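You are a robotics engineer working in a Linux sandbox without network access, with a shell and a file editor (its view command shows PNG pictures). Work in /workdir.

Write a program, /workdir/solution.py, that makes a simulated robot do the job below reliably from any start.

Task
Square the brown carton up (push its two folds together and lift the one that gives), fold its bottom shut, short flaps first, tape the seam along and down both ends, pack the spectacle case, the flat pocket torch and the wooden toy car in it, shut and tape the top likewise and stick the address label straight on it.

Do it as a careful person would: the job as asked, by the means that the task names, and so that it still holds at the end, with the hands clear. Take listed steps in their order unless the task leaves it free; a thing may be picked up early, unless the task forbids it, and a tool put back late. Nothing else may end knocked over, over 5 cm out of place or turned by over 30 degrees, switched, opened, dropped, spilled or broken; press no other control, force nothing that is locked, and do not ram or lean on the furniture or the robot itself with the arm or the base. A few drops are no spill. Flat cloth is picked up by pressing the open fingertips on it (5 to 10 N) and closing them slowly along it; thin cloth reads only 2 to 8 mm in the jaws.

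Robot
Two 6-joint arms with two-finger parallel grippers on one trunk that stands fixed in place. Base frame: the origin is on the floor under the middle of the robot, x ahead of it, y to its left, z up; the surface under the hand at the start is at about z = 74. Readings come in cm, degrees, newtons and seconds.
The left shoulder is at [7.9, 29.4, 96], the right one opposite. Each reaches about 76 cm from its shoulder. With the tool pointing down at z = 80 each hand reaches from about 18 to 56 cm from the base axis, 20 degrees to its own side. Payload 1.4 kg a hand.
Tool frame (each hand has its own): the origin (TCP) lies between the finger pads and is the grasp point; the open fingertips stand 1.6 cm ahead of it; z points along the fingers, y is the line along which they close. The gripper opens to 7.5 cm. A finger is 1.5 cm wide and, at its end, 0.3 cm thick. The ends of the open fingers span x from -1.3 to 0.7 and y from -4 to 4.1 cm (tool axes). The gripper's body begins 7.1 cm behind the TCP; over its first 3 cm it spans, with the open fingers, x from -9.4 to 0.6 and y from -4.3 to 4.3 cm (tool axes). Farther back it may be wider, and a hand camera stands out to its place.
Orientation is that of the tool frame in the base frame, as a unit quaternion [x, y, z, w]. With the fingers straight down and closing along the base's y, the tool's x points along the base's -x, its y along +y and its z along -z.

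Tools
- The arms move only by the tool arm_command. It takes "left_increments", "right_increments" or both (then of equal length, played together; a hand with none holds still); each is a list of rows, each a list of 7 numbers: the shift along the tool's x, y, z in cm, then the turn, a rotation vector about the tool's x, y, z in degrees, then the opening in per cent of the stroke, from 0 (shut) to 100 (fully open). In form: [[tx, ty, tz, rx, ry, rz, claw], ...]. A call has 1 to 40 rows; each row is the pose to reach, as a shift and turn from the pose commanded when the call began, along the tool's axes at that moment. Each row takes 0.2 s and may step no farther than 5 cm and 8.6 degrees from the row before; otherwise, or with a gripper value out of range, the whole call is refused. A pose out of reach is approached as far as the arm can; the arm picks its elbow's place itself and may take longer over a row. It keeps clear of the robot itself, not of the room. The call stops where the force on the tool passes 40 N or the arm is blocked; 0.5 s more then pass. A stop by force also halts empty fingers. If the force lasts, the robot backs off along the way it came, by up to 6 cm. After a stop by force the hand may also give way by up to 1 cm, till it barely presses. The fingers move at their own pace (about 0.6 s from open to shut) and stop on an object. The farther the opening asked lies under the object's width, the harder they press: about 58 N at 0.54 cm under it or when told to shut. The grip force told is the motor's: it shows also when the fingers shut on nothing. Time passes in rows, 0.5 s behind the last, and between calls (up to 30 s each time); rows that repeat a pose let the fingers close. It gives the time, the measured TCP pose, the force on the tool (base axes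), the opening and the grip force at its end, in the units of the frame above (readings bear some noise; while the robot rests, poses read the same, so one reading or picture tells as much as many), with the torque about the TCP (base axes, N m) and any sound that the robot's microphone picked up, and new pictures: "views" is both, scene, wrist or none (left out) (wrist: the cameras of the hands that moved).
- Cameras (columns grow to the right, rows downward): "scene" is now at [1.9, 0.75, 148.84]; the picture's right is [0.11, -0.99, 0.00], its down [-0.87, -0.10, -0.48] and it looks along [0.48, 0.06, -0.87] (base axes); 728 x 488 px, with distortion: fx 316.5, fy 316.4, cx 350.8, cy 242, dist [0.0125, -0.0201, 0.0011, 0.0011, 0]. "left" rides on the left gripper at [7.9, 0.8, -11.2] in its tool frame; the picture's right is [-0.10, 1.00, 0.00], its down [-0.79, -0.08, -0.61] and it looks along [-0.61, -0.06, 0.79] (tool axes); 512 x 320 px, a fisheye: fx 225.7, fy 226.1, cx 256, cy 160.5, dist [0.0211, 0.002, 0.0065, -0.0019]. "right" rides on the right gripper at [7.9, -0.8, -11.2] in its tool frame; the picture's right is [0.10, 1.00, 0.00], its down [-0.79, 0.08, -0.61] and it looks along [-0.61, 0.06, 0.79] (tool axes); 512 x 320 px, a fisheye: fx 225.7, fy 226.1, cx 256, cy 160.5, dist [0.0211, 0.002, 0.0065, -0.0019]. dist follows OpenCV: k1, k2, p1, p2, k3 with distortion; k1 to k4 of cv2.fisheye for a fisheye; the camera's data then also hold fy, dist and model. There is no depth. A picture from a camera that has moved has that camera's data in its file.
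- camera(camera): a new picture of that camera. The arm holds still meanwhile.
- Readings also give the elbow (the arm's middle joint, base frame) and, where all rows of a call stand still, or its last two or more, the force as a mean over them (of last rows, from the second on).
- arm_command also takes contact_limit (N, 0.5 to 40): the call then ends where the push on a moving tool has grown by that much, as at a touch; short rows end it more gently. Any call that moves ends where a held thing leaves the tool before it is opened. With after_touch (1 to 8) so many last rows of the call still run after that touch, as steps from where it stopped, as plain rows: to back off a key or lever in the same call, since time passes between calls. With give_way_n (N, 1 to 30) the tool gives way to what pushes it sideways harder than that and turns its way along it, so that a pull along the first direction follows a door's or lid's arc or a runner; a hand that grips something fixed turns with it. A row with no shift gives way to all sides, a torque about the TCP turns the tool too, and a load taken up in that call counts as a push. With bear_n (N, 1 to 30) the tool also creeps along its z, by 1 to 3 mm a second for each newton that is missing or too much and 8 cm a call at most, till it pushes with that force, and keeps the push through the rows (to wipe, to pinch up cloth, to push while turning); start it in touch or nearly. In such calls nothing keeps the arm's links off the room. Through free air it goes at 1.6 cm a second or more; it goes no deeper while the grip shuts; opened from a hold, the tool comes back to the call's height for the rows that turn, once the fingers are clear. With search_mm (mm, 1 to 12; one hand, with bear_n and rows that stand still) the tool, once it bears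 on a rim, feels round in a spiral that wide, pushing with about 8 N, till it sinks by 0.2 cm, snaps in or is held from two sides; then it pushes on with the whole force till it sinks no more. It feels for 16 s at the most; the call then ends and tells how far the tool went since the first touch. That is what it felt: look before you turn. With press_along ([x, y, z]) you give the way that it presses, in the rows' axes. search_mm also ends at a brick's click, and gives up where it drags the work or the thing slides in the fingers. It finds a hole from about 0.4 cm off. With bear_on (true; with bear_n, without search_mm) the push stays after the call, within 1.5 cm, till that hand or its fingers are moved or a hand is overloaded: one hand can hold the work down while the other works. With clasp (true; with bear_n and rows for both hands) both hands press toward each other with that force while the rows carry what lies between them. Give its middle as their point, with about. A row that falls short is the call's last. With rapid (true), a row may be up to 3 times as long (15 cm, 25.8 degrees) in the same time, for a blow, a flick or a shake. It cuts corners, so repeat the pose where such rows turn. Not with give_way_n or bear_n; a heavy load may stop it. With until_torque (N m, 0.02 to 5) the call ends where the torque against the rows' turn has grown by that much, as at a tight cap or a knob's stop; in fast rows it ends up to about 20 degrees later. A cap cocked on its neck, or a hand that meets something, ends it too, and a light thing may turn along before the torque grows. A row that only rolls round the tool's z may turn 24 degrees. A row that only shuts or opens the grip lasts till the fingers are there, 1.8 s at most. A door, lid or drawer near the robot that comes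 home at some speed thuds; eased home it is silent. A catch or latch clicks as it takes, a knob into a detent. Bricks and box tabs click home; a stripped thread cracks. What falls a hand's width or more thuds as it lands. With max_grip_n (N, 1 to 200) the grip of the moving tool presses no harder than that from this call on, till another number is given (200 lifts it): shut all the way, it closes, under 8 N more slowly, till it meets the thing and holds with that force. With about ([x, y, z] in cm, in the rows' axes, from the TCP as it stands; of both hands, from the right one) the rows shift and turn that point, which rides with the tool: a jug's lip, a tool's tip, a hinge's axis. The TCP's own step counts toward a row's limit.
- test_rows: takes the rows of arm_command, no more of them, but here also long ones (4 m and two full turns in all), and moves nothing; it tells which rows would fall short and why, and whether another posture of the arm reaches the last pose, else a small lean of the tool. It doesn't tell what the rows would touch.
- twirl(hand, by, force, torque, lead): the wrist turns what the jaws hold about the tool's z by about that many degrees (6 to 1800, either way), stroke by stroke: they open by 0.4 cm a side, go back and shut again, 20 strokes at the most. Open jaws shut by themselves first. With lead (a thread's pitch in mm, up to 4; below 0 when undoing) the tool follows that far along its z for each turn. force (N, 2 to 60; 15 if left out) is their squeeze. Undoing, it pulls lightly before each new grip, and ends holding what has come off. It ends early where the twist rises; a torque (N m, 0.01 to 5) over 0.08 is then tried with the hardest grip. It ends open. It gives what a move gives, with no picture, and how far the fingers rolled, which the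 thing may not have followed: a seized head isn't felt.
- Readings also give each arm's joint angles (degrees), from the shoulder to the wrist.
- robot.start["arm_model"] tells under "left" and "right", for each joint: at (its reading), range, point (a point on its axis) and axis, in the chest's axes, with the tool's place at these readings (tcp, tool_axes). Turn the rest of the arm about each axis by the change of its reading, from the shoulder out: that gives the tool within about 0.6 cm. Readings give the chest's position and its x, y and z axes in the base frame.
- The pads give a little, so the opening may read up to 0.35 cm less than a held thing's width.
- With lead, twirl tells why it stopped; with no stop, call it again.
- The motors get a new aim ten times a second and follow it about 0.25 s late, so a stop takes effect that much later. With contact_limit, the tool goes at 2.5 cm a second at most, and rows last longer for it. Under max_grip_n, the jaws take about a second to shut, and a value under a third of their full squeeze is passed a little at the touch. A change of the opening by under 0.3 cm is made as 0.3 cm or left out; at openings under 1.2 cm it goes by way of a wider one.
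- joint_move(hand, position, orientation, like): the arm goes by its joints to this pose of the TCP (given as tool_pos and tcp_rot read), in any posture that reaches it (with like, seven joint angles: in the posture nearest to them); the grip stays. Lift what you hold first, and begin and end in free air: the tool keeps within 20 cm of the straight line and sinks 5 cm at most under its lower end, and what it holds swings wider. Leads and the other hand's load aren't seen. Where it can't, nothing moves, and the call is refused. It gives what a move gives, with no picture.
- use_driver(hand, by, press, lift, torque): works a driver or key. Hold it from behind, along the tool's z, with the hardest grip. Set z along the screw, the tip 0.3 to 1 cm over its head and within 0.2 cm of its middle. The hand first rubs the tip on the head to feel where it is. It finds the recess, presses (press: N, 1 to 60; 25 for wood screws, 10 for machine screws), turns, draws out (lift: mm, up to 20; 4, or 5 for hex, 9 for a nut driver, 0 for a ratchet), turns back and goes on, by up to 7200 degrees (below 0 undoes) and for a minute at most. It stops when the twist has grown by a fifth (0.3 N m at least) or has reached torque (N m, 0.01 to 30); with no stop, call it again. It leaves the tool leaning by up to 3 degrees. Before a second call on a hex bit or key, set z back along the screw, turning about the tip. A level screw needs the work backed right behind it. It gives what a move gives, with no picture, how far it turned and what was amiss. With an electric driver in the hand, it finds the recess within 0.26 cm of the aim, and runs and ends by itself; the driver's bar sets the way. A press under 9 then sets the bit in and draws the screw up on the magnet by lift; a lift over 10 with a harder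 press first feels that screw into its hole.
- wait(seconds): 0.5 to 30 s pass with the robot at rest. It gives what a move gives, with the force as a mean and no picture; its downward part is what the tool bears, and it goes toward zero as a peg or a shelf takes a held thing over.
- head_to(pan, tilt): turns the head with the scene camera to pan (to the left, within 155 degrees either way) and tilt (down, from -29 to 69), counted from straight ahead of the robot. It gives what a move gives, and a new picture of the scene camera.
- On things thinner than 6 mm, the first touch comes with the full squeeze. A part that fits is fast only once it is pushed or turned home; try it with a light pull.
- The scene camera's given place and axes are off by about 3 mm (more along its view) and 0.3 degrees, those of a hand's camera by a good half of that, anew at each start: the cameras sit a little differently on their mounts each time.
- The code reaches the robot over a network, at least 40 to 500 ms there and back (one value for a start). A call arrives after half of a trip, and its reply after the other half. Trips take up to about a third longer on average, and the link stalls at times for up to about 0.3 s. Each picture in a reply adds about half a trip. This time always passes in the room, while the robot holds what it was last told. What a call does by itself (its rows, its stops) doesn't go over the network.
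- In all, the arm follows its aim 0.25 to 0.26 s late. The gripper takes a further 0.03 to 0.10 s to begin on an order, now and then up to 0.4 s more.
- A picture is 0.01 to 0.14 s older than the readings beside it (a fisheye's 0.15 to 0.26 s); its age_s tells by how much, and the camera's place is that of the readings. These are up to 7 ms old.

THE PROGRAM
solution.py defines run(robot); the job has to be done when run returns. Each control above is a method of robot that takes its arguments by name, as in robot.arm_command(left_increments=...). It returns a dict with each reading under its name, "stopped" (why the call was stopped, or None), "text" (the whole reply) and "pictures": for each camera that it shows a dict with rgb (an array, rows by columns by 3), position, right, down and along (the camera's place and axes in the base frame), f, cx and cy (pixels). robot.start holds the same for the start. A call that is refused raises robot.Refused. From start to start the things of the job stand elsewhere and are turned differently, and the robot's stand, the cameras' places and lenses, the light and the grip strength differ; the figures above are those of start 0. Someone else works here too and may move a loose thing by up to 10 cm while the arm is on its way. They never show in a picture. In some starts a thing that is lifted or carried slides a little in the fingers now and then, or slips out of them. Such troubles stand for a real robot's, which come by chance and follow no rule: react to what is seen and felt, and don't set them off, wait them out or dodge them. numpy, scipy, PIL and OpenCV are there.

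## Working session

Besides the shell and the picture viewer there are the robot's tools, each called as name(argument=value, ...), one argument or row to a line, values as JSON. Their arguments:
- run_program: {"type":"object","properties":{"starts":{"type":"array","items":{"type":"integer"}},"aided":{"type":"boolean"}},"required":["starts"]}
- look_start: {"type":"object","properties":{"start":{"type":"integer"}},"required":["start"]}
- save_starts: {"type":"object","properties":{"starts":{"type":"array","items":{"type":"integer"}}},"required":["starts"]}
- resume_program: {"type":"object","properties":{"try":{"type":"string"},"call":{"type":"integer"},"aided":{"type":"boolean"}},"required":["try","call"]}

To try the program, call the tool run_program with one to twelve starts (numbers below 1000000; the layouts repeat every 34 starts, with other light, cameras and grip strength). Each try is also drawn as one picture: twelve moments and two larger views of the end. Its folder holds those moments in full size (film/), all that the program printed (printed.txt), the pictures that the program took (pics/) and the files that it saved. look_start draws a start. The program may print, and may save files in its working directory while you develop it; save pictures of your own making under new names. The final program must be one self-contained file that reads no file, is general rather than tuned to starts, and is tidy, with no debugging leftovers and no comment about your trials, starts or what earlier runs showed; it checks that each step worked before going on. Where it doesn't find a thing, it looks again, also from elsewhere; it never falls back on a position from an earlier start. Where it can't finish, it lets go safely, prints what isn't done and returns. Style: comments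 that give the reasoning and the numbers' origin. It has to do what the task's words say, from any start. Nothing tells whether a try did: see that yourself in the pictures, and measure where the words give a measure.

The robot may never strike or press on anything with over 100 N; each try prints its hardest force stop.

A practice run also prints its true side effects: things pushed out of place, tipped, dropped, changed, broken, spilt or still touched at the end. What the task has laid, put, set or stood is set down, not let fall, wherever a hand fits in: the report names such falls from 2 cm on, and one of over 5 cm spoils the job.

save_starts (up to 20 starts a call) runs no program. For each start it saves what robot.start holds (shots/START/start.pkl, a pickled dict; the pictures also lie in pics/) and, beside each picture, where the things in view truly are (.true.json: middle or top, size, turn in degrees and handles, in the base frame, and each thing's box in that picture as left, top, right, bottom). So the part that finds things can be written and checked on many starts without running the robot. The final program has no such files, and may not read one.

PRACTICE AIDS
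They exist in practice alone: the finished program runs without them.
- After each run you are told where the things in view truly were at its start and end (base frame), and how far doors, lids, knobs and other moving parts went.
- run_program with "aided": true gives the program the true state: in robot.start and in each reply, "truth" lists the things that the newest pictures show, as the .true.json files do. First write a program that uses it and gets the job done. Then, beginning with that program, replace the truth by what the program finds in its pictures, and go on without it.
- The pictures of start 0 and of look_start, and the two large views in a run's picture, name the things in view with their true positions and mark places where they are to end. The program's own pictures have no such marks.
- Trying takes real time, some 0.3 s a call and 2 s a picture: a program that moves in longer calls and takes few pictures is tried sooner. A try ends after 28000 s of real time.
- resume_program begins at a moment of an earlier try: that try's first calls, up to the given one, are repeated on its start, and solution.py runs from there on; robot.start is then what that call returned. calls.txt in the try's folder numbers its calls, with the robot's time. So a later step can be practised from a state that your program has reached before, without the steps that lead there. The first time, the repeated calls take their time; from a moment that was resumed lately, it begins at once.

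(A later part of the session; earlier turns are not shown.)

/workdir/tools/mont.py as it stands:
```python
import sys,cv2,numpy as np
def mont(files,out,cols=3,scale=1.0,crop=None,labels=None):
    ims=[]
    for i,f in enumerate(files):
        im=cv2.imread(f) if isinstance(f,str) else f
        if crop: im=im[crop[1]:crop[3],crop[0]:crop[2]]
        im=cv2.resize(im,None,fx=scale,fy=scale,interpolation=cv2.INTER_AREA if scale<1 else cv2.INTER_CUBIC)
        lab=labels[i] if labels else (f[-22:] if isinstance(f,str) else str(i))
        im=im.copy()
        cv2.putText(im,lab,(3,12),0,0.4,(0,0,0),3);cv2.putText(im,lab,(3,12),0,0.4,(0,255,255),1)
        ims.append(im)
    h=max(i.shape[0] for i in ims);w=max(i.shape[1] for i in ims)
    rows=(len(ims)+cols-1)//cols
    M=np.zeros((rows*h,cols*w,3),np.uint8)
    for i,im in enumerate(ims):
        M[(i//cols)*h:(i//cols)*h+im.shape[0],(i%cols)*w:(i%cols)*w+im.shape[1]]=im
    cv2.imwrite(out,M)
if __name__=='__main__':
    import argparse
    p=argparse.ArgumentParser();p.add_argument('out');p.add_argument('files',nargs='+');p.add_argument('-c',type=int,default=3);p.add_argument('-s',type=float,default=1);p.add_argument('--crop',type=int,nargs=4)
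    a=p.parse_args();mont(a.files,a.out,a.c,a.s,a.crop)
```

run_program(
  starts=[1],
  aided=true,
)

```text
start 1: the program ran to its end; ended at 34 s after 16 calls; force stops 0; side effects: none; picture: runs/004_start1/film.png
truly, at the start (base frame, cm): brown carton middle [49.8, -10.0, 74.2], turned -83.0 degrees; spectacle case middle [57.0, 23.7, 75.7], turned -165.0 degrees; brown carton inside top [45.4, -10.5, 82.3], turned -83.0 degrees; flat pocket torch middle [46.6, 11.4, 75.5], turned -27.0 degrees; wooden toy car middle [31.8, 3.1, 75.9], turned -92.0 degrees; address label middle [66.5, 7.7, 81.5], turned -64.0 degrees; brown carton front bottom flap middle [40.7, -11.1, 74.2], turned to 0.0 degrees (shut 90.0, open 0.0); brown carton back bottom flap middle [42.6, -26.9, 75.1], turned to 0.0 degrees (shut 90.0, open 0.0); brown carton left bottom flap middle [40.8, -8.0, 74.8], turned to 0.0 degrees (shut 90.0, open 0.0); brown carton back wall middle [51.7, -25.9, 75.1], turned to 178.0 degrees (shut 90.0, open 0.0); brown carton left wall middle [49.4, -7.0, 74.8], turned to 2.0 degrees (shut 90.0, open 0.0); brown carton front top flap middle [58.9, -8.9, 74.2], turned to 0.0 degrees (shut 90.0, open 0.0); brown carton left top flap middle [58.1, -6.0, 74.8], turned to 0.0 degrees (shut 90.0, open 0.0); brown carton back top flap middle [60.7, -24.8, 75.1], turned to 0.0 degrees (shut 90.0, open 0.0); label feeder middle [68.9, 8.9, 77.7], turned -64.0 degrees; blue tape gun middle [45.8, -54.8, 76.9], turned 24.0 degrees
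truly, at the end (base frame, cm): brown carton middle [49.8, -10.0, 74.2], turned -83.0 degrees; spectacle case middle [57.0, 23.7, 75.7], turned -165.0 degrees; brown carton inside top [45.4, -10.5, 82.3], turned -83.0 degrees; flat pocket torch middle [46.6, 11.4, 75.5], turned -27.0 degrees; wooden toy car middle [31.8, 3.1, 75.9], turned -92.0 degrees; address label middle [66.5, 7.7, 81.5], turned -64.0 degrees; brown carton back bottom flap middle [42.6, -26.9, 75.1], turned to 0.0 degrees (shut 90.0, open 0.0); brown carton back wall middle [51.7, -25.9, 75.1], turned to 178.0 degrees (shut 90.0, open 0.0); brown carton front bottom flap middle [40.7, -11.1, 74.2], turned to 0.0 degrees (shut 90.0, open 0.0); brown carton left bottom flap middle [40.8, -8.0, 74.8], turned to 0.0 degrees (shut 90.0, open 0.0); brown carton back top flap middle [60.7, -24.8, 75.1], turned to 0.0 degrees (shut 90.0, open 0.0); brown carton left wall middle [49.4, -7.0, 74.8], turned to 2.0 degrees (shut 90.0, open 0.0); brown carton front top flap middle [58.9, -8.9, 74.2], turned to 0.0 degrees (shut 90.0, open 0.0); brown carton left top flap middle [58.1, -6.0, 74.8], turned to 0.0 degrees (shut 90.0, open 0.0); blue tape gun middle [45.8, -54.8, 76.9], turned 24.0 degrees; carton leaflet middle [78.0, -22.7, 87.3], turned -89.0 degrees
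truly, parts that move: brown carton front bottom flap turns from 90 (shut) to 0 (open) degrees: 0 at the start, 0 to 0 on the way, 0 at the end; brown carton back bottom flap turns from 90 (shut) to 0 (open) degrees: 0 at the start, 0 to 0 on the way, 0 at the end; brown carton left bottom flap turns from 90 (shut) to 0 (open) degrees: 0 at the start, 0 to 0 on the way, 0 at the end; brown carton back wall turns from 90 (shut) to 0 (open) degrees: 178 at the start, 178 to 178 on the way, 178 at the end; brown carton left wall turns from 90 (shut) to 0 (open) degrees: 2 at the start, 2 to 2 on the way, 2 at the end; brown carton front top flap turns from 90 (shut) to 0 (open) degrees: 0 at the start, 0 to 0 on the way, 0 at the end; brown carton left top flap turns from 90 (shut) to 0 (open) degrees: 0 at the start, 0 to 0 on the way, 0 at the end; brown carton back top flap turns from 90 (shut) to 0 (open) degrees: 0 at the start, 0 to 0 on the way, 0 at the end
], 'yaw': -64.0, 'tilt': 0, 'foot_top_z': [81.4, 81.6]}, {'name': 'brown carton back bottom flap', 'centre': [42.6, -26.9, 75.1], 'handles': [[39.8, -30.9, 75.1]], 'moves': 'turns', 'axis': [0.12, -0.99, 0.0], 'pivot': [46.6, -26.5, 75.1], 'now': 0.0, 'shut_open': [90.0, 0.0]}, {'name': 'brown carton back wall', 'centre': [51.7, -25.9, 75.1], 'moves': 'turns', 'axis': [-0.99, -0.12, 0.0], 'pivot': [52.9, -36.8, 74.9], 'now': 178.0, 'shut_open': [90.0, 0.0]}, {'name': 'brown carton front bottom flap', 'centre': [40.7, -11.1, 74.2], 'handles': [[37.1, -7.9, 74.2]], 'moves': 'turns', 'axis': [-0.12, 0.99, 0.0], 'pivot': [44.8, -10.6, 74.2], 'now': 0.0, 'shut_open': [90.0, 0.0]}, {'name': 'blue tape gun', 'centre': [45.8, -54.8, 76.9], 'size': [30.7, 12.5, 5.8], 'yaw': 24.0, 'tilt': 0, 'foot_top_z': [74.0, 79.8], 'handles':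 [[37.9, -60.1, 76.9]]}, {'name': 'brown carton left bottom flap', 'centre': [40.8, -8.0, 74.8], 'handles': [[37.8, -10.9, 74.9]], 'moves': 'turns', 'axis': [0.12, -0.99, 0.03], 'pivot': [44.8, -7.5, 74.8], 'now': 0.0, 'shut_open': [90.0, 0.0]}, {'name': 'brown carton back top flap', 'centre': [60.7, -24.8, 75.1], 'handles': [[63.9, -24.4, 75.1]], 'moves': 'turns', 'axis': [-0.12, 0.99, 0.0], 'pivot': [56.7, -25.3, 75.1], 'now': 0.0, 'shut_open': [90.0, 0.0]}, {'name': 'brown carton left wall', 'centre': [49.4, -7.0, 74.8], 'moves': 'turns', 'axis': [-0.99, -0.12, 0.0], 'pivot': [50.4, -14.9, 74.9], 'now': 2.0, 'shut_open': [90.0, 0.0]}]
right go [ 44. -55.  92.] err [ 6.07 15.33 -6.46] 8.9 F [-3.8, 0.2, -1.2] w 7.5 None
right go [ 48. -55.  86.] err [ 5.84 15.98 -6.72] 9.4 F [-0.8, 0.4, 0.7] w 7.5 None
right go [ 44. -55. 100.] err [  7.64  15.33 -10.35] 4.4 F [4.2, -0.7, -0.4] w 7.5 None
right go [ 42. -42.  88.] err [  6.11  15.37 -10.19] 4.4 F [-0.1, 0.1, 0.7] w 7.5 None
right go [ 44. -35. 105.] err [  5.89  15.03 -11.58] 4.5 F [-3.3, -1.2, -1.7] w 7.5 None
right go [ 55. -22. 103.] err [  5.42  15.02 -11.21] 2.5 F [1.5, 0.8, 0.8] w 7.5 None
right go [ 60. -15. 100.] err [  5.74  14.86 -10.84] 3.0 F [-4.0, -2.9, -0.1] w 7.5 None
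right go [ 60. -28. 100.] err [  5.52  14.71 -11.18] 2.4 F [4.1, 0.9, 0.0] w 7.5 None
right go [ 35. -40. 105.] err [  5.41  15.06 -11.88] 3.0 F [0.9, 0.7, -0.8] w 7.5 None
left go [55. 10. 95.] err [-3.64  1.99  0.29] 2.3 F [2.0, -0.6, 0.1] w 7.5 None
left go [60. 12. 88.] err [-3.98  1.88 -0.16] 2.6 F [3.4, -0.6, 0.0] w 7.5 None
left go [ 45.  30. 100.] err [-2.45  0.75 -0.53] 0.8 F [1.6, 0.0, 0.1] w 7.5 None
```

```bash
cd /workdir; cd runs/004_start1; ls -R . | head -80; cut -c1-300 printed.txt | head -70; cat calls.txt | cut -c1-200
```

```text
.:
calls.txt
film
film.png
pics
printed.txt
solution.py

./film:
00_0s.png
01_5s.png
02_5s.png
03_7s.png
04_10s.png
05_15s.png
06_15s.png
07_20s.png
08_26s.png
09_33s.png
10_33s.png
11_34s.png

./pics:
000_left.json
000_left.png
000_right.json
000_right.png
000_scene.json
000_scene.png
003_scene.json
003_scene.png
004_scene.json
004_scene.png
005_right.json
005_right.png
005_scene.json
005_scene.png
006_right.json
006_right.png
008_right.json
008_right.png
011_right.json
011_right.png
013_right.json
013_right.png
014_right.json
014_right.png
017_left.json
017_left.png
018_left.json
018_left.png
['Refused', 'start'] /workdir/runs/004_start1
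left go [ 25.  40. 105.] err [ 1.56 -3.11 -1.53] 0.4 F [1.0, 0.7, -0.9] w 7.5 None
t: 2.2
left_tool_pos: [26.56, 36.89, 103.47]
left_tcp_rot: [0.001, 1.0, 0.004, 0.003]
left_ft_force: [1.0, 0.7, -0.9]
left_wrist_torque: [0.05, -0.02, 0.02]
left_grip_width: 7.5
left_finger_force: 0.1
left_joint angles: [-15.2, -2.1, 0.0, 94.1, 87.6, 90.4, -15.3]
left_elbow: [7.02, 30.31, 122.4]
left hand out of reach, approached as far as the arm can: row 8 (row 8: joint 4 at its end (1 is at the shoulder); short by 1.0 cm and 0.0 degrees)
right_tool_pos: [35.25, -17.76, 95.58]
right_tcp_rot: [-0.003, 1.0, 0.004, 0.002]
right_ft_force: [0.6, 0.5, -0.4]
right_wrist_torque: [0.0, 0.01, -0.01]
right_grip_width: 7.5
right_finger_force: 0.2
right_joint angles: [19.9, 18.8, 0.0, 88.0, 72.9, 89.7, 19.5]
right_elbow: [15.89, -26.39, 121.0]
left joints allow a turn about the tool's z of: [50.0, -90.0]
chest position: [0.0, 0.02, 96.01]
chest axes: [[1.0, 0.0, 0.0], [0.0, 1.0, 0.0], [0.0, 0.0, 1.0]]
head pan, tilt: [-5.3, 59.6]
right go [ 25. -45. 110.] err [ 4.59 12.16 -6.59] 8.9 F [2.4, -0.2, -0.2] w 7.5 None
t: 5.5
left_tool_pos: [26.57, 36.88, 103.49]
left_tcp_rot: [0.001, 1.0, 0.004, 0.003]
left_ft_force: [-0.1, -0.5, -0.4]
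left_wrist_torque: [0.05, -0.04, 0.06]
left_grip_width: 7.5
left_finger_force: 0.0
left_joint angles: [-15.2, -2.1, 0.0, 94.0, 87.7, 90.4, -15.3]
left_elbow: [7.02, 30.31, 122.4]
right_tool_pos: [29.59, -32.83, 103.4]
right_tcp_rot: [0.097, 0.995, -0.001, 0.001]
right_ft_force: [2.1, 0.4, 0.3]
right_wrist_torque: [0.01, -0.03, -0.04]
right_grip_width: 7.5
right_finger_force: 0.0
right_joint angles: [-7.4, 3.0, 0.0, 89.1, 87.8, 90.1, 3.6]
right_elbow: [9.4, -30.39, 122.41]
chest position: [0.0, 0.02, 96.01]
chest axes: [[1.0, 0.0, 0.0], [0.0, 1.0, 0.0], [0.0, 0.0, 1.0]]
head pan, tilt: [-10.0, 50.0]
[{'name': 'brown carton', 'centre': [49.8, -10.0, 74.2], 'size': [22.0, 10.1, 0.4], 'yaw': -83.0, 'tilt': 0, 'foot_top_z': [74.0, 74.3]}, {'name': 'spectacle case', 'centre': [57.0, 23.7, 75.7], 'size': [14.8, 5.2, 3.4], 'yaw': -165.0, 'tilt': 0, 'foot_top_z': [74.0, 77.4]}, {'name': 'brown carton i
right go [ 44. -55.  92.] err [ 6.07 15.33 -6.46] 8.9 F [-3.8, 0.2, -1.2] w 7.5 None
right go [ 48. -55.  86.] err [ 5.84 15.98 -6.72] 9.4 F [-0.8, 0.4, 0.7] w 7.5 None
right go [ 44. -55. 100.] err [  7.64  15.33 -10.35] 4.4 F [4.2, -0.7, -0.4] w 7.5 None
right go [ 42. -42.  88.] err [  6.11  15.37 -10.19] 4.4 F [-0.1, 0.1, 0.7] w 7.5 None
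right go [ 44. -35. 105.] err [  5.89  15.03 -11.58] 4.5 F [-3.3, -1.2, -1.7] w 7.5 None
right go [ 55. -22. 103.] err [  5.42  15.02 -11.21] 2.5 F [1.5, 0.8, 0.8] w 7.5 None
right go [ 60. -15. 100.] err [  5.74  14.86 -10.84] 3.0 F [-4.0, -2.9, -0.1] w 7.5 None
right go [ 60. -28. 100.] err [  5.52  14.71 -11.18] 2.4 F [4.1, 0.9, 0.0] w 7.5 None
right go [ 35. -40. 105.] err [  5.41  15.06 -11.88] 3.0 F [0.9, 0.7, -0.8] w 7.5 None
left go [55. 10. 95.] err [-3.64  1.99  0.29] 2.3 F [2.0, -0.6, 0.1] w 7.5 None
left go [60. 12. 88.] err [-3.98  1.88 -0.16] 2.6 F [3.4, -0.6, 0.0] w 7.5 None
left go [ 45.  30. 100.] err [-2.45  0.75 -0.53] 0.8 F [1.6, 0.0, 0.1] w 7.5 None
1 2.2 s arm_command
2 4.2 s arm_command
3 5.5 s head_to
4 7.0 s head_to
5 9.8 s arm_command
6 11.2 s arm_command
7 12.7 s arm_command
8 15.3 s arm_command
9 18.1 s arm_command
10 20.4 s arm_command
11 21.9 s arm_command
12 23.6 s arm_command
13 26.4 s arm_command
14 29.6 s arm_command
15 30.9 s arm_command
16 33.5 s arm_command
```

View /workdir/runs/004_start1/film.png

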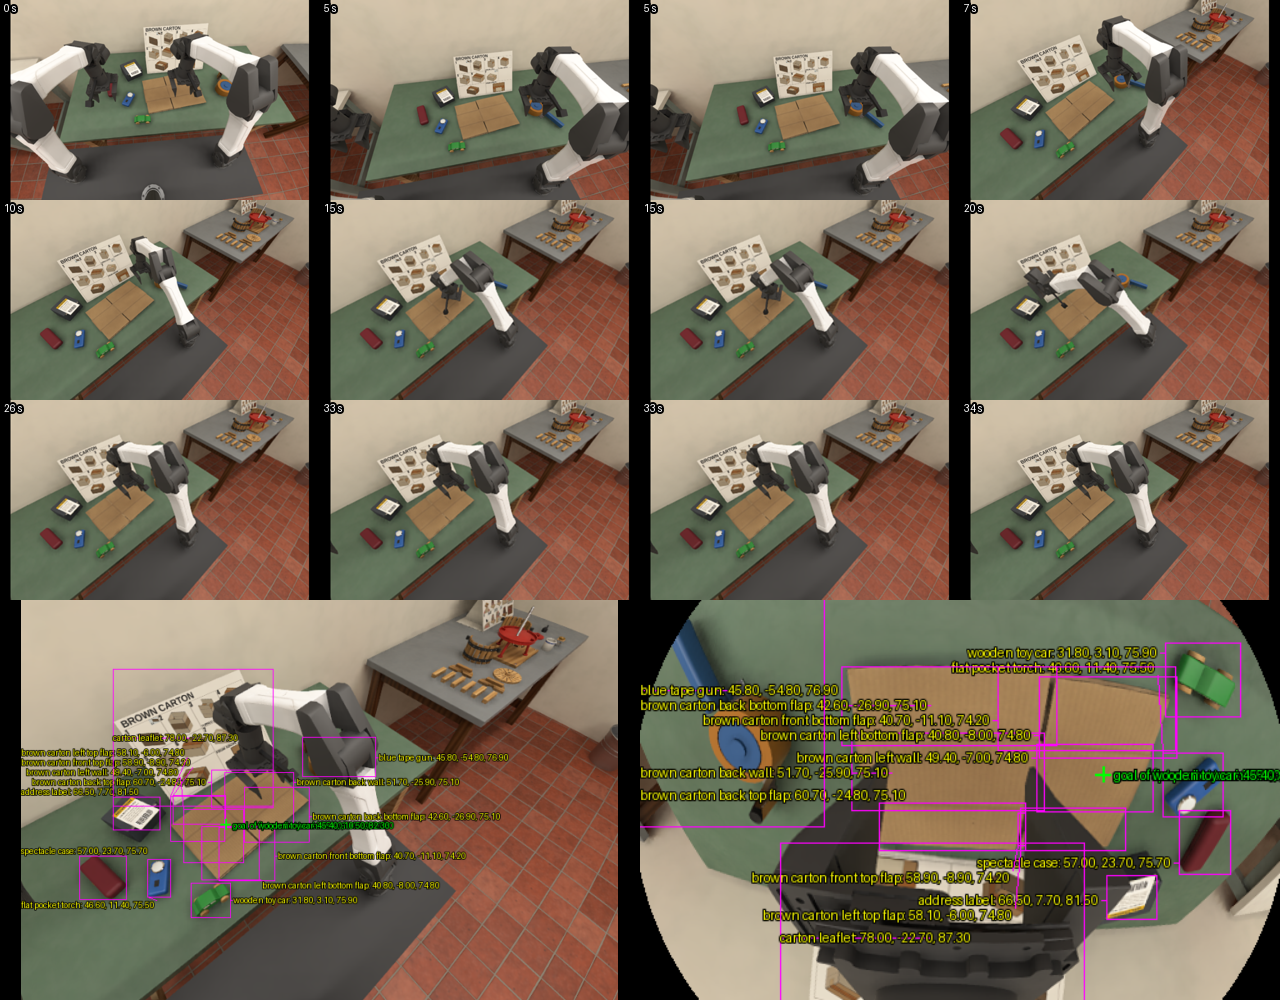

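```bash
cd /workdir; P=runs/004_start1/pics; python3 tools/mont.py view/m.png $P/005_right.png $P/006_right.png $P/008_right.png $P/011_right.png $P/013_right.png $P/014_right.png $P/017_left.png $P/018_left.png -c 3 -s 1.2; python3 tools/mont.py view/m2.png $P/003_scene.png --crop 280 100 480 260 -s 6 -c 1
```

```text
(no output)
```

View /workdir/view/m.png

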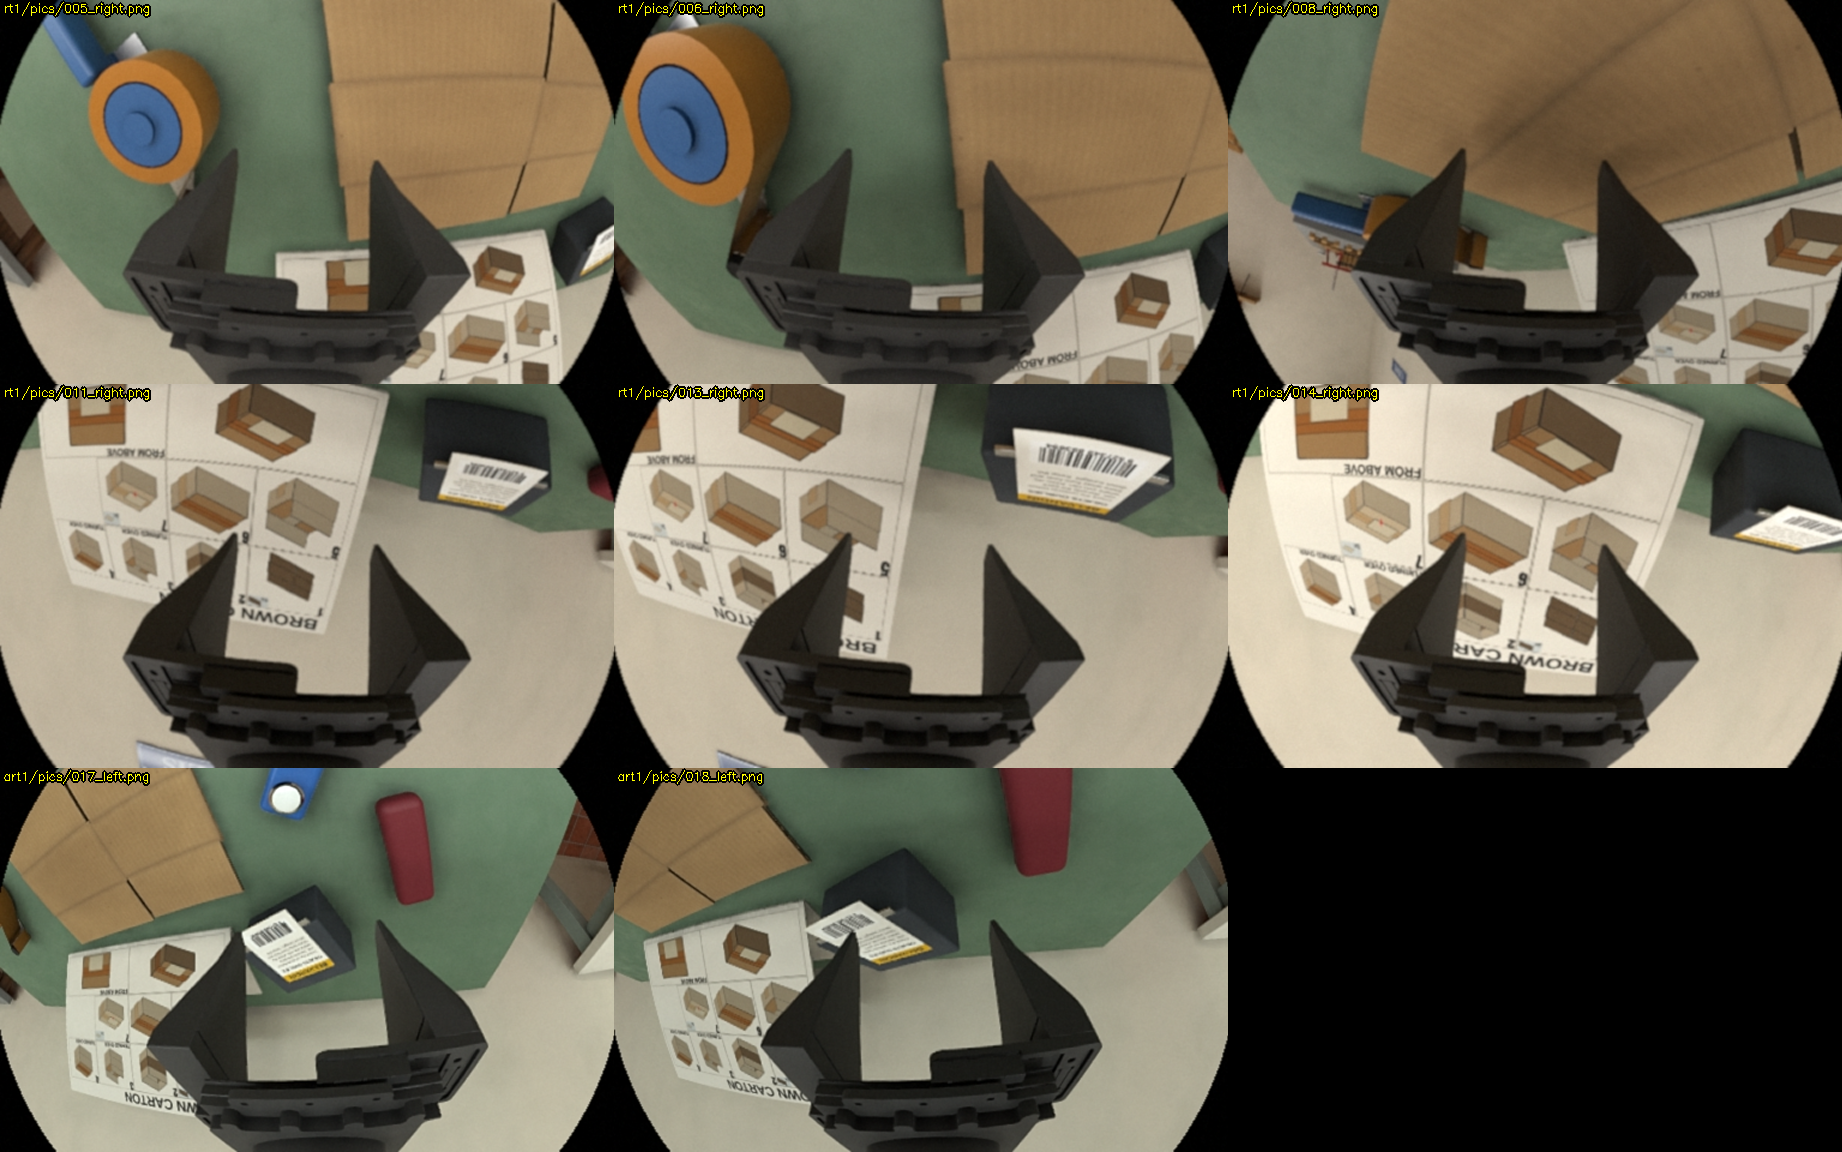

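View /workdir/view/m2.png

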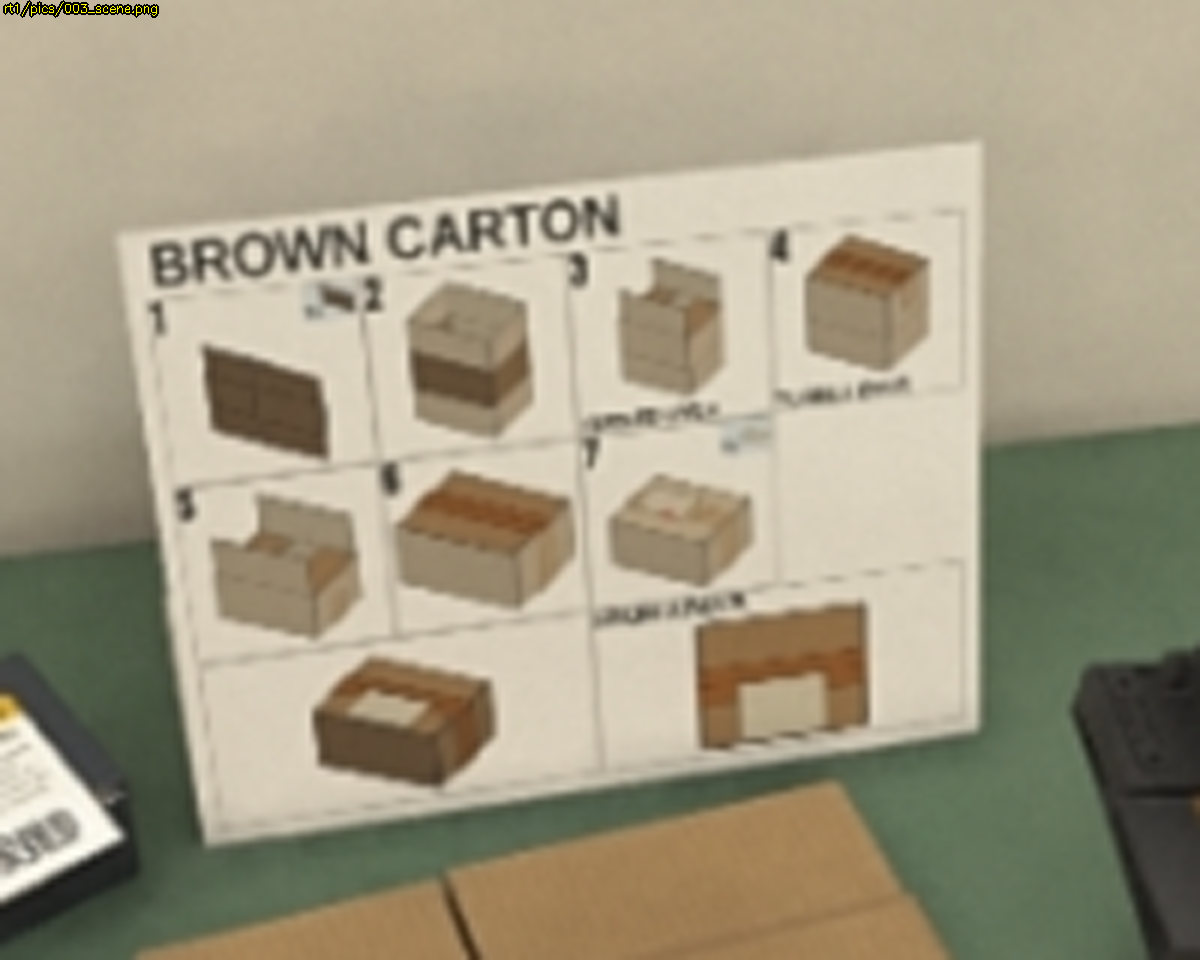

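```bash
cd /workdir; cat > /tmp/k.py <<'E'
import pickle,numpy as np
from scipy.spatial.transform import Rotation as Rot
np.set_printoptions(precision=3,suppress=True,linewidth=160)
for s in (0,5,9):
  d=pickle.load(open(f'shots/{s}/start.pkl','rb'))
  for h in('left','right'):
    m=d['arm_model'][h]
    P=np.array(m['point']+[m['tcp']]);A=np.array(m['axis']);T=np.array(m['tool_axes'])
    q0=[0,0,0,90,0,90,0]
    for j in range(7):
        if j==2: continue
        R=Rot.from_rotvec(A[j]/np.linalg.norm(A[j])*np.radians(q0[j]-m['at'][j])).as_matrix()
        P[j+1:]=(P[j+1:]-P[j])@R.T+P[j]; A[j+1:]=A[j+1:]@R.T; T=T@R.T
    print(s,h,d['chest position']);print(np.hstack([P[:7],A]));print(P[7],T.ravel())
E
python3 /tmp/k.py; grep -h "" shots/1/pics/000_right.true.json | python3 -c "
import json,sys
for t in json.load(sys.stdin)['things']:
    if 'gun' in t['name'] or 'label' in t['name']: print(t)"
```

```text
0 left [-0.01, -0.0, 96.0]
[[ 6.    30.    -4.09   0.     0.    -1.   ]
 [ 7.999 30.     0.    -0.     1.     0.   ]
 [ 7.999 30.     0.     0.     0.     0.   ]
 [ 7.995 30.002 26.403 -0.     1.    -0.   ]
 [32.495 30.001 32.395 -0.     1.    -0.   ]
 [39.887 30.005 36.349  0.     0.     1.   ]
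 [43.426 29.999 32.398 -1.    -0.     0.   ]]
[56.525 30.001 27.994] [-0.  0. -1. -0.  1. -0.  1.  0. -0.]
0 right [-0.01, -0.0, 96.0]
[[  6.    -30.     -4.09    0.      0.      1.   ]
 [  8.    -30.002   0.     -0.      1.      0.   ]
 [  8.    -30.002   0.      0.      0.      0.   ]
 [  7.994 -29.999  26.394  -0.      1.     -0.   ]
 [ 32.496 -29.993  32.398  -0.      1.     -0.   ]
 [ 39.896 -30.003  36.351   0.      0.     -1.   ]
 [ 43.426 -29.997  32.407   1.      0.      0.   ]]
[ 56.527 -29.997  28.009] [ 0.  0. -1. -0.  1.  0.  1.  0.  0.]
5 left [-0.0, 0.0, 96.0]
[[ 6.    30.    -4.09   0.     0.    -1.   ]
 [ 8.004 29.999 -0.    -0.     1.     0.   ]
 [ 8.004 29.999 -0.     0.     0.     0.   ]
 [ 8.    30.001 26.404 -0.     1.     0.   ]
 [32.497 29.999 32.402 -0.     1.     0.   ]
 [39.904 30.006 36.359  0.     0.     1.   ]
 [43.427 30.003 32.404 -1.    -0.     0.   ]]
[56.525 30.007 28.008] [-0.  0. -1. -0.  1.  0.  1.  0. -0.]
5 right [-0.0, 0.0, 96.0]
[[  6.    -30.     -4.09    0.      0.      1.   ]
 [  7.996 -29.994   0.      0.      1.      0.   ]
 [  7.996 -29.994   0.      0.      0.      0.   ]
 [  8.    -30.001  26.402   0.      1.      0.   ]
 [ 32.508 -29.997  32.4     0.      1.      0.   ]
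 [ 39.906 -30.005  36.345  -0.      0.     -1.   ]
 [ 43.438 -29.999  32.393   1.     -0.     -0.   ]]
[ 56.536 -29.997  27.989] [-0. -0. -1.  0.  1. -0.  1. -0. -0.]
9 left [-0.01, 0.01, 96.01]
[[ 6.    30.    -4.09   0.     0.    -1.   ]
 [ 7.996 29.999  0.     0.     1.     0.   ]
 [ 7.996 29.999  0.     0.     0.     0.   ]
 [ 8.001 30.002 26.404  0.     1.     0.   ]
 [32.493 29.999 32.404  0.     1.     0.   ]
 [39.896 29.993 36.356 -0.     0.     1.   ]
 [43.423 29.995 32.414 -1.     0.    -0.   ]]
[56.524 29.997 28.014] [ 0. -0. -1.  0.  1. -0.  1. -0.  0.]
9 right [-0.01, 0.01, 96.01]
[[  6.    -30.     -4.09    0.      0.      1.   ]
 [  7.997 -30.001   0.      0.      1.      0.   ]
 [  7.997 -30.001   0.      0.      0.      0.   ]
 [  7.993 -29.997  26.399   0.      1.     -0.   ]
 [ 32.498 -29.994  32.404   0.      1.     -0.   ]
 [ 39.902 -30.001  36.359   0.     -0.     -1.   ]
 [ 43.429 -30.001  32.402   1.     -0.      0.   ]]
[ 56.529 -29.995  28.001] [ 0. -0. -1.  0.  1. -0.  1. -0.  0.]
{'name': 'address label', 'centre': [66.5, 7.7, 81.5], 'size': [7.6, 11.4, 0.0], 'yaw': -64.0, 'tilt': 0, 'foot_top_z': [81.4, 81.6]}
{'name': 'label feeder', 'centre': [68.9, 8.9, 77.7], 'size': [12.0, 11.8, 7.5], 'yaw': -64.0, 'tilt': 0, 'foot_top_z': [74.0, 81.5]}
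{'name': 'blue tape gun', 'centre': [45.8, -54.8, 76.9], 'size': [30.7, 12.5, 5.8], 'yaw': 24.0, 'tilt': 0, 'foot_top_z': [74.0, 79.8], 'handles': [[37.9, -60.1, 76.9]], 'box': [-2, 12, 116, 189]}
```

```bash
cd /workdir; cat > src/geo.py <<'E'
import numpy as np
import cv2
from scipy.spatial.transform import Rotation as Rot

X, Y, Z = np.eye(3)
HANDS = ("left", "right")


def vec(*v):
    return np.array(v, float)


def unit(v):
    v = np.asarray(v, float)
    return v / np.linalg.norm(v)


def rot(axis, deg):
    """Rotation matrix about an axis."""
    x, y, z = unit(axis)
    k = np.array([[0, -z, y], [z, 0, -x], [-y, x, 0]])
    a = np.radians(deg)
    return np.eye(3) + np.sin(a) * k + (1 - np.cos(a)) * k @ k


def rotvec(R):
    return Rot.from_matrix(R).as_rotvec(degrees=True)


def from_rotvec(v):
    return Rot.from_rotvec(np.array(v, float), degrees=True).as_matrix()


def frame(z, y=None, x=None):
    """Axes (as columns) from the z axis and a hint for y or x."""
    z = unit(z)
    if y is not None:
        y = unit(y - z * np.dot(y, z))
        return np.column_stack([np.cross(y, z), y, z])
    x = unit(x - z * np.dot(x, z))
    return np.column_stack([x, np.cross(z, x), z])


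def heading(deg):
    return vec(np.cos(np.radians(deg)), np.sin(np.radians(deg)), 0)


def bearing(v):
    return np.degrees(np.arctan2(v[1], v[0]))


def wrap(deg, period=360):
    return (deg + period / 2) % period - period / 2


def pose(p, R=np.eye(3)):
    T = np.eye(4)
    T[:3, :3], T[:3, 3] = R, p
    return T


def inv(T):
    return pose(-T[:3, :3].T @ T[:3, 3], T[:3, :3].T)


def apply(T, pts):
    return np.asarray(pts, float) @ T[:3, :3].T + T[:3, 3]


def shifted(T, d):
    return pose(T[:3, 3] + d, T[:3, :3])


def turned(T, axis, deg, about):
    """The pose T after a turn about an axis through a point."""
    R = rot(axis, deg)
    return pose(about + R @ (T[:3, 3] - about), R @ T[:3, :3])


def gap(A, B):
    """Distance (cm) and angle (degrees) between two poses."""
    c = (np.trace(A[:3, :3].T @ B[:3, :3]) - 1) / 2
    return np.linalg.norm(A[:3, 3] - B[:3, 3]), np.degrees(np.arccos(np.clip(c, -1, 1)))


def blend(A, B, t):
    turn = from_rotvec(rotvec(A[:3, :3].T @ B[:3, :3]) * t)
    return pose(A[:3, 3] * (1 - t) + B[:3, 3] * t, A[:3, :3] @ turn)


DOWN = frame(-Z, y=Y)

# ---------------------------------------------------------------- kinematics
# Link lengths from arm_model. The angles here are the same for both arms: yaw, shoulder,
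# elbow, wrist pitch, wrist yaw, roll; all zero is upper arm upright and tool straight ahead.
BASE = {"left": vec(6, 30, 96), "right": vec(6, -30, 96)}
UPPER, FORE, WRIST, TOOL = vec(0, 0, 26.4), vec(24.5, 0, 6), vec(7.4, 0, 0), vec(16.63, 0, -4.4)
TOOL_AXES = frame(X, y=Y)
Q_LO, Q_HI = vec(-148, -88, -88, -88, -88, -118), vec(148, 118, 85, 88, 88, 118)


def angles_of(hand, reading):
    a, side = reading, (1 if hand == "right" else -1)
    return vec(side * a[0], a[1], a[3] - 90, a[4], -side * (a[5] - 90), side * a[6])


def chain(hand, q):
    """Tool pose and the places of shoulder, elbow, wrist pitch and wrist yaw joints."""
    R = rot(Z, q[0])
    pts = [BASE[hand] + R @ vec(2, 0, 0)]
    for a, link in zip(q[1:4], (UPPER, FORE, WRIST)):
        R = R @ rot(Y, a)
        pts.append(pts[-1] + R @ link)
    R = R @ rot(Z, q[4]) @ rot(X, q[5])
    return pose(pts[-1] + R @ TOOL, R @ TOOL_AXES), np.array(pts)


def solve(hand, T):
    """Joint angles (elbow up) for a tool pose, and the room in degrees to the nearest limit."""
    R = T[:3, :3] @ TOOL_AXES.T
    w = T[:3, 3] - R @ TOOL - BASE[hand]
    yaw = bearing(w)
    M = rot(Z, -yaw) @ R
    pitch = np.degrees(np.arctan2(-M[2, 0], M[0, 0]))
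    swing = np.degrees(np.arcsin(np.clip(M[1, 0], -1, 1)))
    roll = np.degrees(np.arctan2(-M[1, 2], M[1, 1]))
    r = np.hypot(w[0], w[1]) - 2 - WRIST[0] * np.cos(np.radians(pitch))
    h = w[2] + WRIST[0] * np.sin(np.radians(pitch))
    a, b, d = UPPER[2], np.linalg.norm(FORE), np.hypot(r, h)
    bend = np.degrees(np.arccos(np.clip((d * d - a * a - b * b) / (2 * a * b), -1, 1)))
    lead = np.degrees(np.arccos(np.clip((d * d + a * a - b * b) / (2 * a * d), -1, 1)))
    shoulder = np.degrees(np.arctan2(r, h)) - lead
    elbow = bend - np.degrees(np.arctan2(FORE[0], FORE[2]))
    q = vec(yaw, shoulder, elbow, wrap(pitch - shoulder - elbow), swing, roll)
    # A nearly straight elbow counts as a limit too: 1 cm of reach is worth 5 degrees.
    return q, min((q - Q_LO).min(), (Q_HI - q).min(), 5 * (a + b - 0.3 - d))


# ---------------------------------------------------------------- cameras
class View:
    """One picture with its camera model."""

    def __init__(self, pic):
        self.rgb = np.ascontiguousarray(pic["rgb"])
        self.T = pose(pic["position"], np.column_stack([pic["right"], pic["down"], pic["along"]]))
        u, _, vt = np.linalg.svd(self.T[:3, :3])
        self.T[:3, :3] = u @ vt
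        self.K = np.array([[pic["f"], 0, pic["cx"]], [0, pic.get("fy", pic["f"]), pic["cy"]], [0, 0, 1.0]])
        self.dist = np.array(pic.get("dist", np.zeros(5)), float)
        self.fisheye = pic.get("model") == "fisheye"

    def project(self, pts):
        c = apply(inv(self.T), pts)
        x, y, z = c[..., 0], c[..., 1], c[..., 2]
        k = self.dist
        if self.fisheye:
            r = np.hypot(x, y) + 1e-9
            t = np.arctan2(r, z)
            s = t * (1 + k[0] * t**2 + k[1] * t**4 + k[2] * t**6 + k[3] * t**8) / r
            u, v = x * s, y * s
        else:
            z = np.maximum(z, 1e-3)
            x, y = np.clip(x / z, -1.6, 1.6), np.clip(y / z, -1.6, 1.6)
            r2 = x * x + y * y
            s = 1 + k[0] * r2 + k[1] * r2**2 + k[4] * r2**3
            u = x * s + 2 * k[2] * x * y + k[3] * (r2 + 2 * x * x)
            v = y * s + k[2] * (r2 + 2 * y * y) + 2 * k[3] * x * y
        return np.stack([u * self.K[0, 0] + self.K[0, 2], v * self.K[1, 1] + self.K[1, 2]], -1)

    def rays(self, px):
        px = np.asarray(px, float).reshape(-1, 1, 2)
        if self.fisheye:
            n = (px[:, 0] - self.K[:2, 2]) / np.diag(self.K)[:2]
            s = np.linalg.norm(n, axis=1) + 1e-9
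            t, k = s.copy(), self.dist
            for _ in range(6):
                t = s / (1 + k[0] * t**2 + k[1] * t**4 + k[2] * t**6 + k[3] * t**8)
            d = np.column_stack([n * (np.sin(t) / s)[:, None], np.cos(t)])
        else:
            n = cv2.undistortPoints(px, self.K, self.dist)[:, 0]
            d = np.column_stack([n, np.ones(len(n))])
            d /= np.linalg.norm(d, axis=1)[:, None]
        return d @ self.T[:3, :3].T

    def on_plane(self, px, point, normal=Z):
        d, o = self.rays(px), self.T[:3, 3]
        return o + d * (np.dot(point - o, normal) / (d @ normal))[:, None]

    def warp(self, origin, du, dv, size, image=None):
        """Square-on picture of a plane: pixel (i, j) shows origin + i * du + j * dv."""
        i, j = np.meshgrid(np.arange(size[0]), np.arange(size[1]))
        px = self.project(origin + i[..., None] * du + j[..., None] * dv).astype(np.float32)
        return cv2.remap(self.rgb if image is None else image, px[..., 0], px[..., 1], cv2.INTER_LINEAR)
E
cat > src/dev.py <<'E'

import pickle, json, time, os, sys
np.set_printoptions(precision=2, suppress=True, linewidth=170)
def spline(T0, way, step, turn):
    out=[]
    for T in way:
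        d,a=gap(T0,T); n=max(1,int(np.ceil(max(d/step,a/turn)-1e-6)))
        out+=[blend(T0,T,i/n) for i in range(1,n+1)]; T0=T
    return out
class Bot:
    def __init__(s,robot):
        s.r=robot; s.last=robot.start; s.n=0; s.log=[]; s.truth={}; s.views={}
        s.take(robot.start)
        s.cmd={h:s.at(h) for h in HANDS}
        s.claw={h:(100. if s.last[h+'_finger_force']<3 and s.last[h+'_grip_width']>7.2 else (0. if s.last[h+'_finger_force']>3 else s.last[h+'_grip_width']/.075)) for h in HANDS}
    def take(s,r):
        if 'left_tool_pos' in r: s.last=r
        for t in r.get('truth') or []: s.truth[t['name'].replace('brown carton ','')]=t
        for k,p in (r.get('pictures') or {}).items(): s.views[k]=View(p)
        s.log.append({k:v for k,v in r.items() if k!='pictures'})
        return r
    def call(s,name,**k):
        s.n+=1
        return s.take(getattr(s.r,name)(**k))
    def save(s): pickle.dump(s.log,open('log.pkl','wb'))
    def at(s,h): return pose(s.last[h+'_tool_pos'],Rot.from_quat(s.last[h+'_tcp_rot']).as_matrix())
    def q(s,h): return angles_of(h,s.last[h+'_joint angles'])
    def F(s,h): return np.array(s.last[h+'_ft_force'])
    def play(s,paths,claws={},**k):
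        n=max(len(p) for p in paths.values())
        for h in paths:
            paths[h]=list(paths[h])+[paths[h][-1]]*(n-len(paths[h]))
            m=min(solve(h,T)[1] for T in paths[h])
            if m<0.5: print('  !! margin',h,round(m,1),solve(h,min(paths[h],key=lambda T:solve(h,T)[1]))[0])
        s.claw.update(claws)
        for i in range(0,n,40):
            a={}
            for h in paths:
                I=inv(s.cmd[h]); a[h+'_increments']=[[*map(float,(I@T)[:3,3]),*map(float,rotvec((I@T)[:3,:3])),float(s.claw[h])] for T in paths[h][i:i+40]]
            kk=dict(k)
            if i+40<n: kk.pop('views',None)
            r=s.call('arm_command',**a,**kk)
            notes=[l for l in r['text'].split('\n') if not any(l.startswith(w) for w in('t:','left_','right_','chest','head pan','left joints allow','right joints allow'))]
            for h in paths:
                s.cmd[h]=paths[h][i:i+40][-1]; M=s.at(h)
                print(f"#{s.n} t{r['t']:.0f} {h[0]} at",M[:3,3],'err',M[:3,3]-s.cmd[h][:3,3],rotvec(M[:3,:3]@s.cmd[h][:3,:3].T).round(1),'F',s.F(h),'w',r[h+'_grip_width'],r[h+'_finger_force'],r['stopped'] or '',' | '.join(notes)[:260])
                if r['stopped'] or 'out of reach' in r['text'] or 'bear_n' in k or 'give_way_n' in k: s.cmd[h]=M
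            if r['stopped']: break
        return r
    def go(s,h,*way,claw=None,step=3,turn=7,hold=0,**k):
        p=spline(s.cmd[h],way or [s.cmd[h]],step,turn); p+=[p[-1]]*hold
        return s.play({h:p},{} if claw is None else {h:claw},**k)
    def go2(s,L,R,step=3,turn=7,hold=0,claws={},**k):
        P={'left':[],'right':[]}; c=dict(s.cmd)
        for l,r in zip(L,R):
            n=max(len(spline(c['left'],[l],step,turn)),len(spline(c['right'],[r],step,turn)))
            for h,T in(('left',l),('right',r)):
                P[h]+=[blend(c[h],T,i/n) for i in range(1,n+1)]; c[h]=T
        for h in P: P[h]+=[P[h][-1]]*hold
        return s.play(P,claws,**k)
    def jpath(s,h,T,step=4,turn=8):
        q0=solve(h,s.cmd[h])[0]; q1=solve(h,T)[0]
        n=2
        while True:
            p=[chain(h,q0+(q1-q0)*i/n)[0] for i in range(n+1)]; p[0]=s.cmd[h]; p[-1]=T
            if all(gap(a,b)[0]<step and gap(a,b)[1]<turn for a,b in zip(p,p[1:])) or n>120: return p[1:]
            n+=1
    def jgo(s,h,T,claw=None,**k):
        return s.play({h:s.jpath(h,T)},{} if claw is None else {h:claw},**k)
    def cam(s,c='scene'):
        s.call('camera',camera=c); return s.views[c]
    def head(s,pan,tilt):
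        s.call('head_to',pan=pan,tilt=tilt); return s.views['scene']
    def state(s,tag=''):
        t=s.truth; c=t.get('brown carton',{})
        print('   TRUTH',tag,c.get('centre'),c.get('yaw'),c.get('tilt'),{k.replace(' flap','').replace('bottom','b').replace('top','t').replace(' ',''):v['now'] for k,v in t.items() if 'now' in v})
CAM={'left':pose([7.9,.8,-11.2],frame(vec(-.61,-.06,.79),x=vec(-.1,1,0))),'right':pose([7.9,-.8,-11.2],frame(vec(-.61,.06,.79),x=vec(.1,1,0)))}
def look_pose(h,target,eye):
    best=None
    for r in range(0,360,10):
        z=unit(target-eye); C=pose(eye,frame(z,x=np.cross(z,vec(.01,.02,1)))@rot(Z,r))
        T=C@inv(CAM[h]); q,m=solve(h,T)
        sc=min(m,15)-abs(q[5])*.02-max(0,80-T[2,3])*5
        if best is None or sc>best[0]: best=(sc,T,m)
    return best[1],best[2]
E
cat > /tmp/t.py <<'E'
exec(open('src/geo.py').read()); exec(open('src/dev.py').read())
for s in (0,5,9):
  d=pickle.load(open(f'shots/{s}/start.pkl','rb'))
  for h in HANDS:
    q=angles_of(h,d[h+'_joint angles']); T,p=chain(h,q); M=pose(d[h+'_tool_pos'],Rot.from_quat(d[h+'_tcp_rot']).as_matrix())
    print(q,solve(h,M),gap(T,M))
    V=View(d['pictures'][h]); C=inv(M)@V.T; print(C[:3,3],C[:3,:3].ravel().round(3))
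E
python3 /tmp/t.py
cat > src/e2.py <<'E'
def run(robot):
    b=Bot(robot)
    b.jgo('left',chain('left',vec(45,0,10,70,0,0))[0])
    b.head(-35,55)
    g=b.truth['blue tape gun']; c=vec(*g['centre']); u=heading(g['yaw']); v=np.cross(Z,u); print(g)
    for tg,eye in[(c,c+vec(-4,0,27)),(c+8*u,c+8*u+vec(-3,0,19)),(c-6*u,c-6*u+vec(-3,0,20)),(c+8*u,c+6*u+14*v+16*Z),(c+8*u,c+6*u-14*v+16*Z),(c+2*u,c-14*v+16*Z),(c+10*u,c+20*u+19*Z),(c+10*u,c+10*u+18*v+9*Z),(c+10*u,c+10*u-18*v+9*Z),(c+10*u,c-5*u-14*v+10*Z)]:
        T,m=look_pose('right',tg,eye); print(m,T[:3,3])
        if m>1:
            b.jgo('right',chain('right',vec(-25,10,0,65,0,0))[0])
            b.jgo('right',T,claw=100,views='wrist')
    b.jgo('right',chain('right',vec(-25,10,0,65,0,0))[0])
    b.save()
E
cat src/geo.py src/dev.py src/e2.py > solution.py
```

```text
[-18.1  16.3   1.4  72.1   0.4 -17.9] (array([-18.12,  16.28,   1.44,  72.05,   0.43, -17.89]), np.float64(15.948716161429473)) (np.float64(0.012661121521310185), np.float64(0.04922202483451948))
[  7.89   0.78 -11.29] [-0.1  -0.79 -0.61  0.99 -0.08 -0.06  0.   -0.61  0.79]
[40.6  9.9 -2.1 81.7  0.3 40.4] (array([40.64,  9.98, -2.16, 81.79,  0.27, 40.41]), np.float64(6.211578438462027)) (np.float64(0.02054554029389134), np.float64(0.12129766253334803))
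[  7.92  -0.71 -11.26] [ 0.1  -0.79 -0.61  0.99  0.08  0.06 -0.   -0.61  0.79]
[26.1  5.1  3.5 81.2  0.5 25.7] (array([26.07,  5.15,  3.39, 81.26,  0.41, 25.62]), np.float64(6.737909421109805)) (np.float64(0.051442540195564095), np.float64(0.10484583555473045))
[  7.9    0.8  -11.28] [-0.1  -0.79 -0.61  0.99 -0.08 -0.06 -0.   -0.61  0.79]
[24.1  3.9  5.3 80.6  0.3 23.9] (array([24.04,  3.86,  5.38, 80.62,  0.31, 23.81]), np.float64(7.376249346999714)) (np.float64(0.054365726428793074), np.float64(0.06811588483189542))
[  7.84  -0.88 -11.25] [ 0.1  -0.79 -0.61  0.99  0.08  0.06 -0.   -0.61  0.79]
[-16.9  14.5   3.6  71.4   0.2 -16.6] (array([-16.92,  14.56,   3.58,  71.45,   0.24, -16.58]), np.float64(16.54851143831661)) (np.float64(0.02447129548320557), np.float64(0.11224746751244423))
[  7.86   0.8  -11.29] [-0.1  -0.79 -0.61  0.99 -0.08 -0.06  0.   -0.61  0.79]
[41.8 12.3 -2.3 80.2 -0.3 41.5] (array([41.82, 12.36, -2.33, 80.27, -0.34, 41.48]), np.float64(7.725959834343257)) (np.float64(0.024145864977938983), np.float64(0.12091890679944185))
[  7.84  -0.86 -11.24] [ 0.1  -0.79 -0.61  0.99  0.08  0.06 -0.   -0.61  0.79]
```

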